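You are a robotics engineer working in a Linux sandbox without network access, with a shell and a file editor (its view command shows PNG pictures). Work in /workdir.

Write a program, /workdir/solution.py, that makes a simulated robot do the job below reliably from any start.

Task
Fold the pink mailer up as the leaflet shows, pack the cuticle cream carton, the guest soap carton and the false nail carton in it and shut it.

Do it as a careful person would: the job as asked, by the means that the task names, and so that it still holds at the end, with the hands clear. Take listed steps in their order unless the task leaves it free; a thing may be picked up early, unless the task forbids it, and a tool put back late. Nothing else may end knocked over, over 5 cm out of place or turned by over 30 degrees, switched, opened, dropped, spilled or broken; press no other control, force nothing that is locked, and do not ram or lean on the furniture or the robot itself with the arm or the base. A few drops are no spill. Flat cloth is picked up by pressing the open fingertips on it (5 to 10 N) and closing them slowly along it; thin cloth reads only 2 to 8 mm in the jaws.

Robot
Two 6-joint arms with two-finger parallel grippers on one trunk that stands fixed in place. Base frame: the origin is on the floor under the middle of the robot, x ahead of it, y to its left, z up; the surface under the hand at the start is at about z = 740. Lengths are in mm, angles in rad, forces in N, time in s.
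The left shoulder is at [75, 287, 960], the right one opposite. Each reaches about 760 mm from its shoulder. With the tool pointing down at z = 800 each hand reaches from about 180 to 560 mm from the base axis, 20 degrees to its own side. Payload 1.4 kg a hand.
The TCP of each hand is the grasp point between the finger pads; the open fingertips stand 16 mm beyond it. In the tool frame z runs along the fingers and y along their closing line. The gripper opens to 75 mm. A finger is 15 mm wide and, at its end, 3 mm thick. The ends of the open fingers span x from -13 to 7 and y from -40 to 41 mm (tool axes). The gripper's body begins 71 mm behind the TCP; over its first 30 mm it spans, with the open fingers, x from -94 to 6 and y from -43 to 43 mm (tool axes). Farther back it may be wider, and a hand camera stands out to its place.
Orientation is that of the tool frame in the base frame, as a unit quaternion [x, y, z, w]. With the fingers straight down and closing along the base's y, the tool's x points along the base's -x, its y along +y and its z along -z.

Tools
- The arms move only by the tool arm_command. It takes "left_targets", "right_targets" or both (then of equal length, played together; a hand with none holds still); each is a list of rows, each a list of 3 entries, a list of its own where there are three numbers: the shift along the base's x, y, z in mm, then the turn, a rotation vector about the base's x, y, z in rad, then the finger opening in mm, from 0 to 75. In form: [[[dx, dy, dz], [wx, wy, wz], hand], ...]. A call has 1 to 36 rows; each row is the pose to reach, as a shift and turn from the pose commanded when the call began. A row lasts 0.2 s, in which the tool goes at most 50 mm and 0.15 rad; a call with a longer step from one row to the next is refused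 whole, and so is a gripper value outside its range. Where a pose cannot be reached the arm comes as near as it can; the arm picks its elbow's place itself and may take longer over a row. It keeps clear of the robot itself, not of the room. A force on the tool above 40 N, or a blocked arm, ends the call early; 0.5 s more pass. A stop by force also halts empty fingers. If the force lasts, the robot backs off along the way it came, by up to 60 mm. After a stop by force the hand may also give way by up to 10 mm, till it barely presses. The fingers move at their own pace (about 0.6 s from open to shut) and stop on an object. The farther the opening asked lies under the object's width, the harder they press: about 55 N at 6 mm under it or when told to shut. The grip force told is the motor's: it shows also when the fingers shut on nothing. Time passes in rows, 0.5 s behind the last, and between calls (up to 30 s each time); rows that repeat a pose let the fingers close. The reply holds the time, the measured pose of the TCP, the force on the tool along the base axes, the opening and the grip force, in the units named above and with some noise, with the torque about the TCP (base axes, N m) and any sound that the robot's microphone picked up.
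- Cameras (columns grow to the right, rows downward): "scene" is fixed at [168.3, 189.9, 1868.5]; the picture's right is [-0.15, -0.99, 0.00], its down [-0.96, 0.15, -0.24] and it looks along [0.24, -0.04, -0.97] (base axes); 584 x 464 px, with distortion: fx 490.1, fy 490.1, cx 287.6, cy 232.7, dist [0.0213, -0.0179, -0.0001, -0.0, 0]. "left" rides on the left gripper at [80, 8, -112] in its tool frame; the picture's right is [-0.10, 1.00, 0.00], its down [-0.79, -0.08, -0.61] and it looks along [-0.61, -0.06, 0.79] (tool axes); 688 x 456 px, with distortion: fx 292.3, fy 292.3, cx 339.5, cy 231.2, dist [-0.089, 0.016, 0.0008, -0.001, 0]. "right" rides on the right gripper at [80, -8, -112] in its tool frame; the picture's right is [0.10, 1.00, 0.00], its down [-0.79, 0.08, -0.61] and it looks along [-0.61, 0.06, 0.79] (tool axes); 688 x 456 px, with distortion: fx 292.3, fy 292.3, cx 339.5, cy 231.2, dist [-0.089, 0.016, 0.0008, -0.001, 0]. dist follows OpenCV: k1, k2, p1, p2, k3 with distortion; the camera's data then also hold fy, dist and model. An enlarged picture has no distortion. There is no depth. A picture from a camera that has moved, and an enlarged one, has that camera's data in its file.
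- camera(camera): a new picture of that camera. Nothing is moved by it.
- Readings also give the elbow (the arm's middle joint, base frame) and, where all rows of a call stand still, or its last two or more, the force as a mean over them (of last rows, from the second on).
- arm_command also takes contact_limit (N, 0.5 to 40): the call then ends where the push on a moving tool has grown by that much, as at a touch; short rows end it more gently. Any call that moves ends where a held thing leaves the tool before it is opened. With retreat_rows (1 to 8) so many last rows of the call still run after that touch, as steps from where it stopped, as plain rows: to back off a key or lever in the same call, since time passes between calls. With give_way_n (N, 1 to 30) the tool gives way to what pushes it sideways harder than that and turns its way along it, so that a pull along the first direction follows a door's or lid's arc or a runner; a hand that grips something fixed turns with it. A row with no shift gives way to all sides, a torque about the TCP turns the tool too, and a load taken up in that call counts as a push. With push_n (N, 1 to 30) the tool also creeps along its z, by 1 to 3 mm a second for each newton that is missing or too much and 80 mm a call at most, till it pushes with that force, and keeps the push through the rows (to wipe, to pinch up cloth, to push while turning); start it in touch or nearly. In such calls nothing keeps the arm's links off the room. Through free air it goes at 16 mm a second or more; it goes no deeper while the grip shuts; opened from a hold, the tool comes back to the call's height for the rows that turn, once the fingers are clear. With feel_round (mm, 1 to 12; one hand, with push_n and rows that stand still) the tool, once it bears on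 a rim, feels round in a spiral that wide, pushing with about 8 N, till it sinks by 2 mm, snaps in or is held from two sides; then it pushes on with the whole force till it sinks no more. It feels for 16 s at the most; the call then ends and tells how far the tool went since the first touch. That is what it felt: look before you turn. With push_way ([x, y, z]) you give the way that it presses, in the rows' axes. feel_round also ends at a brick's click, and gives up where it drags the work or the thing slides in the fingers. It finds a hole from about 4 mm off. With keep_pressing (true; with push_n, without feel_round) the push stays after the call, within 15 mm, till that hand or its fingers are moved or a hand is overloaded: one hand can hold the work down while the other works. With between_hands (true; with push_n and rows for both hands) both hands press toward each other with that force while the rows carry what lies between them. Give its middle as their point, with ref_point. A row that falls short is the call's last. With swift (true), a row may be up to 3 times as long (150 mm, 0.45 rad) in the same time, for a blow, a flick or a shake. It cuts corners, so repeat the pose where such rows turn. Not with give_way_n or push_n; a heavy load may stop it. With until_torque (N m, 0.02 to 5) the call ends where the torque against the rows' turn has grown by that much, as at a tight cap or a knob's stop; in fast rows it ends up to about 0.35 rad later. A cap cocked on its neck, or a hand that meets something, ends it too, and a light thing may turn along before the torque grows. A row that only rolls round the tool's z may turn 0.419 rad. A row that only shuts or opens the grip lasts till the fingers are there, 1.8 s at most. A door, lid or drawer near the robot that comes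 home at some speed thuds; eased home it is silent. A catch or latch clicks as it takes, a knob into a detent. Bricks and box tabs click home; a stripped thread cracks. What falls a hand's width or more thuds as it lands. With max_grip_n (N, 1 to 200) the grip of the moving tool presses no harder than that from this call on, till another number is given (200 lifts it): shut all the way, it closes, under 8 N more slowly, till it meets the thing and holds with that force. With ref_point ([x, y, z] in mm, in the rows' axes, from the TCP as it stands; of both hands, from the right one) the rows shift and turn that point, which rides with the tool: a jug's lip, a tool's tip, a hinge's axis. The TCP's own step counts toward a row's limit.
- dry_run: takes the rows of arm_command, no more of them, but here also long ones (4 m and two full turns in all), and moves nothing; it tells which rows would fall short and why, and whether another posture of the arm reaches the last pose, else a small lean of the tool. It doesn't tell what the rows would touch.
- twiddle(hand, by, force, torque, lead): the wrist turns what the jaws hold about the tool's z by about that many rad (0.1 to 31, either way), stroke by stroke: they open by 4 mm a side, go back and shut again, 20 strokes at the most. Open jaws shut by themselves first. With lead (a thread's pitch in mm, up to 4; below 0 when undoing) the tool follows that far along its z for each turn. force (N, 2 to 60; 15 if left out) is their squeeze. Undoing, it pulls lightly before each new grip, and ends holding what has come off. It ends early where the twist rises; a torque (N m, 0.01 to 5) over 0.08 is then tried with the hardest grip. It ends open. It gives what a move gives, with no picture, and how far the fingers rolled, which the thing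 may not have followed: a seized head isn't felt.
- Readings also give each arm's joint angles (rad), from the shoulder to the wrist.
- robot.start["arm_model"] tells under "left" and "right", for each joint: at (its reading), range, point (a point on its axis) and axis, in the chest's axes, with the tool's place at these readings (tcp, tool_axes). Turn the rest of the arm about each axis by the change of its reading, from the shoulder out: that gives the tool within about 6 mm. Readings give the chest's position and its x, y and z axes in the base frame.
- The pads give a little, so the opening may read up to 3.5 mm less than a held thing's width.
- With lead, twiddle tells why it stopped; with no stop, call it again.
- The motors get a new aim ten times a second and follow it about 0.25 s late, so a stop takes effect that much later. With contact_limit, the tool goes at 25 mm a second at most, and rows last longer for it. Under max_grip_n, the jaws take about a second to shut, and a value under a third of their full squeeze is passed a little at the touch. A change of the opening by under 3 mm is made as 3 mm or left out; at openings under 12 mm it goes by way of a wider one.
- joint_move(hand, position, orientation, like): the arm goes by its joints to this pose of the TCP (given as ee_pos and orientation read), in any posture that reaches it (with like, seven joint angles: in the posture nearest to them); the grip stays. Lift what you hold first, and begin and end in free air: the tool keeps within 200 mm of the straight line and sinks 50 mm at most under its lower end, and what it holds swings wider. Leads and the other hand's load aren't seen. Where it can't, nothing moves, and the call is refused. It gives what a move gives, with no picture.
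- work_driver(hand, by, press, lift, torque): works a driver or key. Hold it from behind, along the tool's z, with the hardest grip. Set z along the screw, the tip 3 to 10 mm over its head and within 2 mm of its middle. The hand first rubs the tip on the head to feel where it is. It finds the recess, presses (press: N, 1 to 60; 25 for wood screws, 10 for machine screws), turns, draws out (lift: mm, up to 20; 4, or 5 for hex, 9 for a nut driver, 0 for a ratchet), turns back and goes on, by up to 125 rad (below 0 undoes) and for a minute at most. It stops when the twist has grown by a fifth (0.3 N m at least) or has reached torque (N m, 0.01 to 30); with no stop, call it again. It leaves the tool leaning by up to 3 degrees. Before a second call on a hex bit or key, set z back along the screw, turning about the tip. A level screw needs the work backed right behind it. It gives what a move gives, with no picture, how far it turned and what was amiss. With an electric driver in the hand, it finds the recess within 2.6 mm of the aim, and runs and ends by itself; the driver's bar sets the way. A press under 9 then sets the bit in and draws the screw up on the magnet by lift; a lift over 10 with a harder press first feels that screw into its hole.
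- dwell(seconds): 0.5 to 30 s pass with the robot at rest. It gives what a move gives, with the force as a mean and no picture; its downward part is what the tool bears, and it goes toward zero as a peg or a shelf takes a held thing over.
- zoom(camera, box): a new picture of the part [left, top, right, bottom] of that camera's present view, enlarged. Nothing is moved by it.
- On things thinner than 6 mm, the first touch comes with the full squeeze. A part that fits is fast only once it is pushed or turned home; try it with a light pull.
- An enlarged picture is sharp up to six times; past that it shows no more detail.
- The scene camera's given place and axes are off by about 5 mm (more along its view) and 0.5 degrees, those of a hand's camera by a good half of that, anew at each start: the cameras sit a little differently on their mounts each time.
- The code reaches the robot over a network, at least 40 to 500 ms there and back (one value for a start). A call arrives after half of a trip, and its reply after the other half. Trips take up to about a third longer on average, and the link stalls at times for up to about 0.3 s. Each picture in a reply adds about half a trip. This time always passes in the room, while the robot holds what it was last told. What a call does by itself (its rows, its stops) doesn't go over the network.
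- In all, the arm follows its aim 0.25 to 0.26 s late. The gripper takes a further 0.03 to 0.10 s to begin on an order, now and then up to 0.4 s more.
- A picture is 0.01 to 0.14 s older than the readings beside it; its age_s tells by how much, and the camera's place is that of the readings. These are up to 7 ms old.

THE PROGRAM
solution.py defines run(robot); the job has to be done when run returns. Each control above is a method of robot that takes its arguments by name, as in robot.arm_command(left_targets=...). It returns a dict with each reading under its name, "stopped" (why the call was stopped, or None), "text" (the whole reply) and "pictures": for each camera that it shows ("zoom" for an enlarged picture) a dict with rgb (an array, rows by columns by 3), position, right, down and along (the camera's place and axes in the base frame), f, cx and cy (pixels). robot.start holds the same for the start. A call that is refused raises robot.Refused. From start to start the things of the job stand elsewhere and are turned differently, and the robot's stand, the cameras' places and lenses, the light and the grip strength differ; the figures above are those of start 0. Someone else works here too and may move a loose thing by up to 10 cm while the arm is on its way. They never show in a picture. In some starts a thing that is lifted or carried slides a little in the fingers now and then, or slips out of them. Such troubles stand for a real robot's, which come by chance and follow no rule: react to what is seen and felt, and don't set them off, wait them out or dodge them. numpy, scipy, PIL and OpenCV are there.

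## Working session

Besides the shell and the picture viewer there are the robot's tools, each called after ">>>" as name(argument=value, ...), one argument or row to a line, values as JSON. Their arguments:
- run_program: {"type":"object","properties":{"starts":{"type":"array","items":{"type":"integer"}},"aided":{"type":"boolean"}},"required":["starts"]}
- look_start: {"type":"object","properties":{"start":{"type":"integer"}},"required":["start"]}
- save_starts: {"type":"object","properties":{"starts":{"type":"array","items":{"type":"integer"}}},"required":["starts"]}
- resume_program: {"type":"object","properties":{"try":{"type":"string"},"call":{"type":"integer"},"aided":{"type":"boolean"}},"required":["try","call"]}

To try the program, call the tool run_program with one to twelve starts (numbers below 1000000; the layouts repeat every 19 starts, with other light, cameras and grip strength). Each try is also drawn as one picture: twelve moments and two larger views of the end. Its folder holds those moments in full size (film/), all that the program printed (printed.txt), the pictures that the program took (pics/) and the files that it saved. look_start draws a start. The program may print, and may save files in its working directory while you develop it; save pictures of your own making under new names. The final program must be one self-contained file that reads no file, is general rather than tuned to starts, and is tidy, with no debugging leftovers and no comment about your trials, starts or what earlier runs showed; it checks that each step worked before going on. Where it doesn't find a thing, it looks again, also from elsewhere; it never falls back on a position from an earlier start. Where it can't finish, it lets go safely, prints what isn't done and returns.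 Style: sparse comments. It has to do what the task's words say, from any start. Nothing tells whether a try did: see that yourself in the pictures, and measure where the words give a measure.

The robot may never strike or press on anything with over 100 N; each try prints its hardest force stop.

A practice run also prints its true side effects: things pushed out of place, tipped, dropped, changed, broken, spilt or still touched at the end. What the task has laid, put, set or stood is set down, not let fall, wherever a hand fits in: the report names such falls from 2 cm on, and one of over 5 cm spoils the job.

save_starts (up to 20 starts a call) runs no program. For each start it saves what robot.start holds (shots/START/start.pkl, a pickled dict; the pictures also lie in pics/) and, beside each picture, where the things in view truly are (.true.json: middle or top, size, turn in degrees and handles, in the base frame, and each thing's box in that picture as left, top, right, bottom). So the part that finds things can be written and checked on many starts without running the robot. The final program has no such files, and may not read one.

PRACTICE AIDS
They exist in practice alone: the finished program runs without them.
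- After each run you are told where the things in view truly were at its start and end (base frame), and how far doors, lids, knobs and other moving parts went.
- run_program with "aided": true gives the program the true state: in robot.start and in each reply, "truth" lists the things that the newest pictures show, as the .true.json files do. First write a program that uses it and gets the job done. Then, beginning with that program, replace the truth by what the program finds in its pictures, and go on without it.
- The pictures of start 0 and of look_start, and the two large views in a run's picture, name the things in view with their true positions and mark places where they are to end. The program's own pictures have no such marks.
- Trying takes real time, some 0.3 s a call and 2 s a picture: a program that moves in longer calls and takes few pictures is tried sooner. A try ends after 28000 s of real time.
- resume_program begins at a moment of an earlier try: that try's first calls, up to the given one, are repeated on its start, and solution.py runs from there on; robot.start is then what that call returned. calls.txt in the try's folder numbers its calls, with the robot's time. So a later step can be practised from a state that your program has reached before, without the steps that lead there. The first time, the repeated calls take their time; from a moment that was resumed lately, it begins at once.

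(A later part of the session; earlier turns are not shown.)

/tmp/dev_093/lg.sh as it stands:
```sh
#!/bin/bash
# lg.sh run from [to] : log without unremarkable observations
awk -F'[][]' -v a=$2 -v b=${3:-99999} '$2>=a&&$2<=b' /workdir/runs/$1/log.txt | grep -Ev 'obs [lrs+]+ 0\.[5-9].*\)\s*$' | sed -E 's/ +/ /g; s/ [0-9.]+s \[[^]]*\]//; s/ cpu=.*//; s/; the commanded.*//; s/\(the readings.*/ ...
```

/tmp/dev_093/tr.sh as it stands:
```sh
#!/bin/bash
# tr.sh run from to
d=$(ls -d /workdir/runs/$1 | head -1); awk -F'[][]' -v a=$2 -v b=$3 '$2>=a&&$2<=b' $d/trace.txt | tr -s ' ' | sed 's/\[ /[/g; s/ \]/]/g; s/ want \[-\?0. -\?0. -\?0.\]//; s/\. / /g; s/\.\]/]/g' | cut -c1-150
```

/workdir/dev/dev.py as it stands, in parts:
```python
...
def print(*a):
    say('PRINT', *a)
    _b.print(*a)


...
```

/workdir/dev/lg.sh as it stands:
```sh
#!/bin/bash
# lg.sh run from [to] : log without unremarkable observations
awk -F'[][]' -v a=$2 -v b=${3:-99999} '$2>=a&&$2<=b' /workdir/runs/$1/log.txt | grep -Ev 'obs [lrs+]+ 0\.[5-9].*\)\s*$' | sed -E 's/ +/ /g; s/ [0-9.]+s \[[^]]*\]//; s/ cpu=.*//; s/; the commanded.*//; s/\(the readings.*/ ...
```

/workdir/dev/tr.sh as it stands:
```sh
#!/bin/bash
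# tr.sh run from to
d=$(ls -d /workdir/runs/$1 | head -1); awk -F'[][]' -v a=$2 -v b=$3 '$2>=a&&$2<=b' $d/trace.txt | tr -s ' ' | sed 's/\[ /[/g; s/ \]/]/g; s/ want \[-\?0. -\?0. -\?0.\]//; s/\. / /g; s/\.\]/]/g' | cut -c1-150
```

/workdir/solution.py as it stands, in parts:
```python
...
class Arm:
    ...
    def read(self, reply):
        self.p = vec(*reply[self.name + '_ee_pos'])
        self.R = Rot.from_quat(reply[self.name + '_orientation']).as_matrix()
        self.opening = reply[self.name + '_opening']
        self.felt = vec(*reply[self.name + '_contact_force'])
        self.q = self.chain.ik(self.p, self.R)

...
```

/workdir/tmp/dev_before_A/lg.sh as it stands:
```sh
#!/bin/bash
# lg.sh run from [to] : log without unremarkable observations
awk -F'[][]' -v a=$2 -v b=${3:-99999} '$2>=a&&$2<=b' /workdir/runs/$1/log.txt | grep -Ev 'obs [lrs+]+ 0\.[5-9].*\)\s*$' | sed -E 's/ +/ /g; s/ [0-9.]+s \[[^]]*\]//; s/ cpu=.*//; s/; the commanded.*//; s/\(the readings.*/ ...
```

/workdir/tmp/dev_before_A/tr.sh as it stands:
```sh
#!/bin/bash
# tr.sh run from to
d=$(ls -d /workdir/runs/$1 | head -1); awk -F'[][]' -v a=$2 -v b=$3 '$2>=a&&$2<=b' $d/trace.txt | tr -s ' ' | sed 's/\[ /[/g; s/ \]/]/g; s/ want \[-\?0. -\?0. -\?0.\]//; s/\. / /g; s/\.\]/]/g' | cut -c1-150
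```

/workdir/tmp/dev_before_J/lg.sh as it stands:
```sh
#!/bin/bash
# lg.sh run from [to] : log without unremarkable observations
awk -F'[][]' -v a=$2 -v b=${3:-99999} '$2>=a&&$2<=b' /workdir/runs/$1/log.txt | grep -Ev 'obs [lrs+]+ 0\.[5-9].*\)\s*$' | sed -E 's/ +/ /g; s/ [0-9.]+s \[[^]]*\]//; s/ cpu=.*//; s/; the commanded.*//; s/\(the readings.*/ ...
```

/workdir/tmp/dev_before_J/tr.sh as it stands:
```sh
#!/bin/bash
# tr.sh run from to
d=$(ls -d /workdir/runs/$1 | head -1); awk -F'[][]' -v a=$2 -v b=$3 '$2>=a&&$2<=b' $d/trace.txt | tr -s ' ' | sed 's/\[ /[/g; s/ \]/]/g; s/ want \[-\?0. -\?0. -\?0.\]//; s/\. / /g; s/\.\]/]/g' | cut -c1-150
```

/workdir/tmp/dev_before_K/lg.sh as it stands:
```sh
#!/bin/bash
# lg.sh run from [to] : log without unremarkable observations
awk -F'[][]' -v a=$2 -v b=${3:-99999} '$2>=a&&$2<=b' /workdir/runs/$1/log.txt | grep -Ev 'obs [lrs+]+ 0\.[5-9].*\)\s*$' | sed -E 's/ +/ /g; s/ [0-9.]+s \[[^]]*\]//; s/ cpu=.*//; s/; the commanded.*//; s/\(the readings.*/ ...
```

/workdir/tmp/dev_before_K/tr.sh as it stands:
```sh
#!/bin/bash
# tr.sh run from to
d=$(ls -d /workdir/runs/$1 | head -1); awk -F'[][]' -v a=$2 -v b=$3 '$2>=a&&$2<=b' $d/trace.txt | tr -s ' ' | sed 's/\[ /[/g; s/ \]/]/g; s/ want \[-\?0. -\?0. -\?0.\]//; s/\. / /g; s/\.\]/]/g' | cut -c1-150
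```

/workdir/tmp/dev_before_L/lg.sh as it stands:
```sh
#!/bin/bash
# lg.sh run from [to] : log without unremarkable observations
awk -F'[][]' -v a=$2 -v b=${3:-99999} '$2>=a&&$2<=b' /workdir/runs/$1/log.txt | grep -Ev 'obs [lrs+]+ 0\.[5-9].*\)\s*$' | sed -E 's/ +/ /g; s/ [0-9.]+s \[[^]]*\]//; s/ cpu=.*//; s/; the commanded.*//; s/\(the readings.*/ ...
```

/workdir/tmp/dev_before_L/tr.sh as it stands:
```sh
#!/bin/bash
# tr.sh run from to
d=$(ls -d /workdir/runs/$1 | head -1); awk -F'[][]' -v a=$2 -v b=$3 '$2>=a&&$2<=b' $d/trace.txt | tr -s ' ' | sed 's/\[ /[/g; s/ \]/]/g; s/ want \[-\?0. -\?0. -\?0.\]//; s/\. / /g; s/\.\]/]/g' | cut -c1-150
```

>>> resume_program(
  try="106_start60",
  call=734,
  aided=true,
)

```text
start 60: the program ran to its end; ended at 1366 s after 179 calls; force stops 0; side effects: gift left side is still touched; gift left inner is still touched; picture: runs/118_start60/film.png
truly, at the start (base frame, mm): pink mailer middle [420.0, 247.0, 741.0], turned -68.0 degrees; cuticle cream carton middle [464.0, -187.0, 753.0], turned -30.0 degrees; pink mailer top [424.0, 249.0, 743.0], turned -68.0 degrees; guest soap carton middle [494.0, -135.0, 752.0], turned -30.0 degrees; false nail carton middle [524.0, -81.0, 752.0], turned -30.0 degrees; pink mailer front wall middle [344.0, 216.0, 741.0], turned to 0.0 degrees (shut 90.0, open 0.0); pink mailer left front ear middle [304.0, 316.0, 741.0], turned to -0.0 degrees (shut 90.0, open 0.0); pink mailer left outer wall middle [375.0, 358.0, 741.0], turned to -0.0 degrees (shut 90.0, open 0.0); pink mailer right front ear middle [386.0, 117.0, 741.0], turned to -0.0 degrees (shut 90.0, open 0.0); pink mailer left wall top middle [361.0, 391.0, 741.0], turned to -0.0 degrees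 (shut 90.0, open 0.0); pink mailer back wall middle [497.0, 279.0, 741.0], turned to -0.0 degrees (shut 90.0, open 0.0); folded purple t-shirt middle [506.0, -463.0, 769.0], turned -89.0 degrees; pink mailer right outer wall middle [466.0, 136.0, 741.0], turned to -0.0 degrees (shut 90.0, open 0.0); pink mailer left back ear middle [455.0, 378.0, 741.0], turned to 0.0 degrees (shut 90.0, open 0.0); pink mailer left inner wall middle [348.0, 422.0, 741.0], turned to -0.0 degrees (shut 90.0, open 0.0); folded purple t-shirt middle [512.0, -458.0, 749.0], turned -91.0 degrees
truly, at the end (base frame, mm): pink mailer middle [355.0, 240.0, 741.0], turned -74.0 degrees; cuticle cream carton middle [464.0, -187.0, 753.0], turned -30.0 degrees; pink mailer top [359.0, 241.0, 743.0], turned -74.0 degrees; guest soap carton middle [494.0, -135.0, 752.0], turned -30.0 degrees; false nail carton middle [524.0, -81.0, 752.0], turned -30.0 degrees; pink mailer left front ear middle [303.0, 313.0, 772.0], turned to 89.7 degrees (shut 90.0, open 0.0); pink mailer left inner wall middle [332.0, 318.0, 773.0], turned to 86.3 degrees (shut 90.0, open 0.0); pink mailer left outer wall middle [330.0, 325.0, 773.0], turned to 90.2 degrees (shut 90.0, open 0.0); pink mailer left wall top middle [332.0, 321.0, 804.0], turned to 94.2 degrees (shut 90.0, open 0.0); pink mailer right inner wall middle [383.0, 145.0, 807.0], turned to 79.5 degrees (shut 90.0, open 0.0); pink mailer front wall middle [305.0, 225.0, 773.0], turned to 89.1 degrees (shut 90.0, open 0.0); pink mailer right wall top middle [391.0, 118.0, 795.0], turned to 30.7 degrees (shut 90.0, open 0.0); pink mailer right front ear middle [351.0, 150.0, 772.0], turned to 90.0 degrees (shut 90.0, open 0.0); pink mailer left lid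 wing middle [379.0, 351.0, 854.0], turned to 1.3 degrees (shut 90.0, open 0.0); pink mailer right lid wing middle [435.0, 159.0, 854.0], turned to 0.1 degrees (shut 90.0, open 0.0); pink mailer back wall middle [405.0, 255.0, 773.0], turned to 89.3 degrees (shut 90.0, open 0.0)
truly, parts that move: pink mailer front wall turns from 90 (shut) to 0 (open) degrees: 0 at the start, 0 to 89.1 on the way, 89.1 at the end; pink mailer left front ear turns from 90 (shut) to 0 (open) degrees: -0 at the start, -0 to 90 on the way, 89.7 at the end; pink mailer left outer wall turns from 90 (shut) to 0 (open) degrees: -0 at the start, -0 to 90.4 on the way, 90.2 at the end; pink mailer right front ear turns from 90 (shut) to 0 (open) degrees: -0 at the start, -0 to 99.3 on the way, 90 at the end; pink mailer left wall top turns from 90 (shut) to 0 (open) degrees: -0 at the start, -0 to 94.2 on the way, 94.2 at the end; pink mailer back wall turns from 90 (shut) to 0 (open) degrees: -0 at the start, -0 to 89.3 on the way, 89.3 at the end; pink mailer right outer wall turns from 90 (shut) to 0 (open) degrees: -0 at the start, -0.1 to 90.5 on the way, 51.8 at the end; pink mailer left back ear turns from 90 (shut) to 0 (open) degrees: 0 at the start, 0 to 89.8 on the way, 89.7 at the end
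```

```bash
cd /workdir; cp tmp/final_107.py solution.py; r=$(ls -t runs | head -1); echo $r; W=110 bash dev/lg.sh $r 730 | sed 's/ fe[0-9]* be.*//' | awk '!/seat_side \[/ || NR%3==0'
```

```text
118_start60
[734] == crease_side_-1 t=0
[737] obs r+s 0.68 d(8,-10,-0.7) front=89~0/89 back=90~0 lid=-3~0 flap=3~1 fearL=90~0/90 bearL=90~0 wingL=3~0/
[743] probe pinch_side [-15. -64. 72.] [0. 0. 2.] 74.9 ou46 to34 in70
[746] probe pinch_side [ -13. -105. 60.] [ 2. 6. -1.] 74.9 ou27 to33 in72
[749] probe pinch_side [ -12. -126. 37.] [-1. 4. 2.] 51.5 ou-0 to30 in89
[755] probe pinch_side [ -10. -133. 29.] [-7. -5. 24.] 15.1 ou-0 to-0 in123
[758] probe pinch_side [ -11. -124. 26.] [ 0. 1. 19.] 10.8 ou-0 to-0 in135
[761] probe pinch_side [ -11. -124. 26.] [ 2. 1. 18.] 10.8 ou-0 to-0 in135
[764] probe pinch_side [ -11. -142. 32.] [-9. -3. 29.] 7.9 ou-0 to-1 in112
[767] probe pinch_side [ -11. -130. 21.] [1. 1. 1.] 40.0 ou4 to19 in98
[771] obs r+s 0.68 d(7,-9,-0.6) outerR=13~1 topR=63~2 innerR=32~2/79!
[771] == lock_side_-1 t=1258
[774] obs r+s 0.72 d(7,-9,-0.6) topR=62~2/17! innerR=32~2/79!
[781] probe roll_side [ -13. -158. 39.] [-2. -2. 3.] 29.9 ou14 to17 in79
[787] probe roll_side [ -12. -118. 65.] [-0. -0. -4.] 29.9 ou41 to19 in84
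[790] probe roll_side [-13. -70. 68.] [-2. -8. 4.] 30.2 ou90 to21 in85
[793] probe roll_side [-18. -77. 74.] [ 2. 1. -3.] 27.0 ou83 to18 in80
[796] probe roll_side [-18. -70. 69.] [ 2. -0. -2.] 30.2 ou82 to23 in95
[799] probe roll_side [-18. -67. 60.] [-2. -3. 2.] 28.4 ou83 to27 in103
[802] probe roll_side [-18. -66. 51.] [-2. -5. 3.] 26.3 ou87 to27 in117
[805] probe roll_side [-18. -60. 46.] [-3. -5. 2.] 27.0 ou90 to29 in114
[808] probe roll_side [-16. -63. 36.] [-1. -6. 3.] 23.8 ou90 to32 in123
[811] probe roll_side [-17. -66. 31.] [2. 1. 3.] 20.2 ou90 to33 in128
[814] probe roll_side [-17. -70. 29.] [-1. -7. 4.] 16.2 ou90 to38 in129
[823] probe seat_side [-12. -78. 18.] [-1. -1. 2.] 28.8 ou90 to34 in126
[835] probe seat_side [-14. -86. 13.] [ 1. 8. -0.] 8.6 ou90 to58 in122
[844] probe seat_side [-17. -90. 7.] [-1. 3. 27.] 8.3 ou90 to60 in119
[853] probe seat_side [-17. -90. 7.] [-0. 3. 27.] 8.3 ou90 to61 in119
[862] probe seat_side [-14. -89. 11.] [-4. 1. 23.] 8.3 ou90 to61 in118
[871] probe seat_side [-13. -86. 12.] [ 0. 2. -0.] 30.6 ou90 to51 in118
[880] probe seat_side [-13. -94. 85.] [-2. -2. -2.] 30.2 ou52 to34 in80
[889] probe seat_side [ -5. -78. 74.] [-0. 0. 2.] 0.0 ou52 to34 in80
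[901] probe seat_side [ 2. -73. 69.] [-0. -3. 12.] 0.0 ou53 to34 in86
[910] probe seat_side [ 5. -63. 87.] [-3. -6. -1.] 0.0 ou52 to31 in80
[913] obs r+s 0.73 d(8,-10,-0.4) outerR=53~0 topR=41~3/31! innerR=68~3/80!
```

```bash
cd /workdir; bash dev/tr.sh 118_start60 740 768; python3 - <<'E'
from PIL import Image
import glob
fs=sorted(glob.glob('/workdir/runs/118_start60/pics/*right.png'), key=lambda f:int(f.split('/')[-1].split('_')[0]))
print([f.split('/')[-1] for f in fs[:8]])
M=Image.new('RGB',(1400,400))
for i,f in enumerate(fs[2:6]):
    M.paste(Image.open(f).convert('RGB').crop((170,30,520,430)),(i*350,0))
M.save('/workdir/tmp/p118.png')
E
```

```text
[740] settle<approach r tip [-12.2 -62.9 116.5] err [-0.2 0.6 -0.2] F [-5.7 -5 -1.2] g 74.9 
[741] pinch_side<crease_side r tip [-15.1 -63.8 71.8] err [-3.1 -0.2 0.1] F [0.1 0.2 1.9] g 74.9 
[744] pinch_side<crease_side r tip [-13.3 -105.1 59.6] err [-1.3 -0.1 -2.4] F [3.9 5.2 -0.7] g 74.9 
[747] pinch_side<crease_side r tip [-12.2 -126.5 36.6] err [-0.2 9.5 1.6] F [0.1 4.2 1.9] g 51.5 
[750] land<pinch_side r tip [-10.4 -129.5 20] err [1.6 21.5 6.4] F [-5.5 -0.3 4.7] g 37.1 
[751] land<pinch_side r tip [-9.8 -129.9 16.5] err [2.2 21.1 10.8] F [-7.2 2.6 15.2] g 34.9 
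[752] land<pinch_side r tip [-10.7 -126.2 20.6] err [-3.4 1.8 -0.7] want [0 0 -7] F [-1.9 -0.2 11] g 31.0 
[753] pinch_side<crease_side r tip [-10.4 -133.1 29.4] err [-3.1 -5.1 8] want [0 0 -7] F [-8.5 -2.9 23.5] g 15.1 
[756] pinch_side<crease_side r tip [-11.4 -123.7 26.1] err [-4.1 4.3 4.7] want [0 8 -10] F [0.8 1.1 19.1] g 10.8 
[759] pinch_side<crease_side r tip [-11.3 -123.8 26.2] err [-4 4.1 4.9] want [0 8 -10] F [2.3 0.6 17.8] g 10.8 
[762] pinch_side<crease_side r tip [-11.5 -141.9 32.4] err [-4.2 -13.9 11.1] want [0 0 -7] F [-9.6 -0.3 29.3] g 7.9 
[765] pinch_side<crease_side r tip [-11.3 -130.4 21.4] err [-4 -2.4 0.1] F [1 0.9 0.9] g 40.0 
[768] leave<pinch_side r tip [-7.4 -107.1 129.4] err [3.9 3.4 2.9] F [-4.2 -5.2 -0.9] g 40.0 
['804_right.png', '810_right.png', '813_right.png', '816_right.png', '822_right.png', '825_right.png', '828_right.png', '831_right.png']
```

View /workdir/tmp/p118.png

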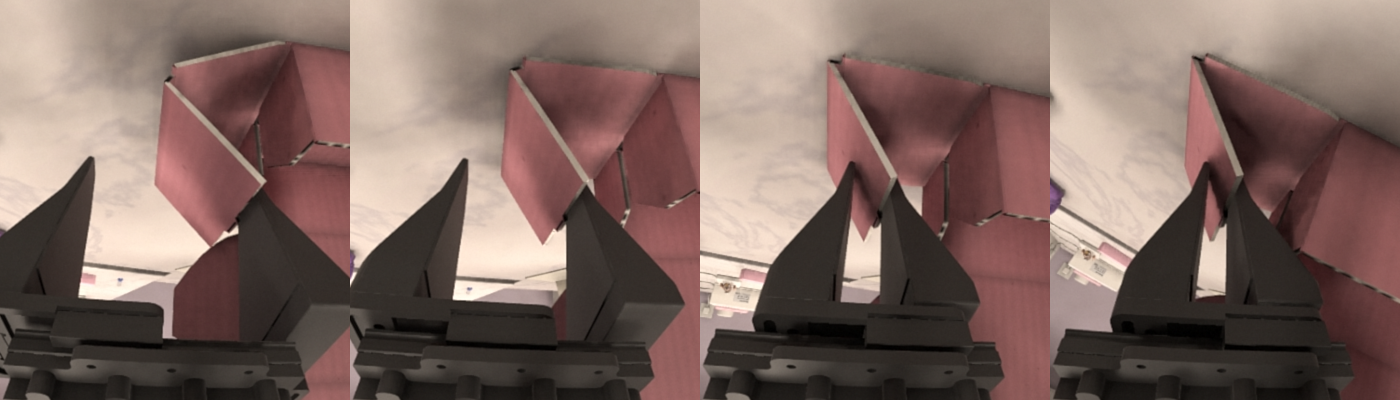

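```bash
cd /workdir && cmp solution.py tmp/final_107.py && echo same && wc solution.py && python3 -m py_compile solution.py && echo compiles && grep -nE "open\(|pickle|np\.load|imread|imwrite|truth|np\.save|start ?[0-9]+|TODO|debug" solution.py; grep -c "#" solution.py; grep -n "#" solution.py | head -80; ls
```

```text
same
 2005 11742 96986 solution.py
compiles
1
460:    # Hue, its tolerance and the least chroma.
__pycache__
dev
pics
runs
shots
solution.py
start0
tmp
```

```bash
cd /workdir && for d in $(ls -d runs/107*); do echo "== $d"; cat $d/printed.txt | head -12; done; ls runs | tail -25
```

```text
== runs/107_start64
Trying again: stopped in row 20 (left hand): the force on the tool passed its limit at 40 N (the readings are from after the stop); the commanded pose is now the measured one.
== runs/107_start65
== runs/107_start66
== runs/107_start67
Trying again: stopped in row 17 (left hand): the force on the tool passed its limit at 40 N (the readings are from after the stop); the commanded pose is now the measured one.
== runs/107_start68
== runs/107_start69
== runs/107_start70
== runs/107_start71
== runs/107_start72
== runs/107_start73
106_start60
106_start61
106_start62
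106_start63
107_start64
107_start65
107_start66
107_start67
107_start68
107_start69
107_start70
107_start71
107_start72
107_start73
108_start60
109_start60
110_start60
111_start60
112_start60
113_start60
114_start60
115_start60
116_start60
117_start60
118_start60
```

```bash
cd /workdir && python3 - <<'E'
import ast,re
s=open('solution.py').read()
t=ast.parse(s)
names=set()
for n in ast.walk(t):
    if isinstance(n,(ast.FunctionDef,ast.ClassDef)): names.add(n.name)
for n in t.body:
    if isinstance(n,ast.Assign):
        for x in n.targets:
            for y in ast.walk(x):
                if isinstance(y,ast.Name): names.add(y.id)
    if isinstance(n,(ast.Import,ast.ImportFrom)):
        for a in n.names: names.add(a.asname or a.name)
print('unused:',[n for n in sorted(names) if len(re.findall(r'\b'+re.escape(n)+r'\b',s))<2])
print('max line',max(map(len,s.splitlines())))
E
grep -n "print(" solution.py; sed -n '/^def run/,$p' solution.py; head -20 solution.py
```

```text
unused: ['__getitem__', 'run']
max line 120
1532:            print(f'Trying again: {trouble}.')
2004:        print(f'Stopped: {trouble}. Not done: {"; ".join(step[0] for step in job.steps)}.')
def run(robot):
    job = Job(robot)
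    try:
        job.work()
    except Failed as trouble:
        print(f'Stopped: {trouble}. Not done: {"; ".join(step[0] for step in job.steps)}.')
    job.clear()
"""Folds the pink mailer, packs the three cartons in it and shuts it."""
import heapq
import re
from contextlib import contextmanager, suppress
from itertools import product

import cv2
import numpy as np
from scipy.spatial.distance import cdist
from scipy.spatial.transform import Rotation as Rot

TABLE = 740.0
BOARD = 2.8
X, Y, UP = np.eye(3)
DOWN = np.diag([-1.0, 1.0, -1.0])
SIDE = {1: 'L', -1: 'R'}


class Failed(Exception):
    """A step that could not be done."""
```

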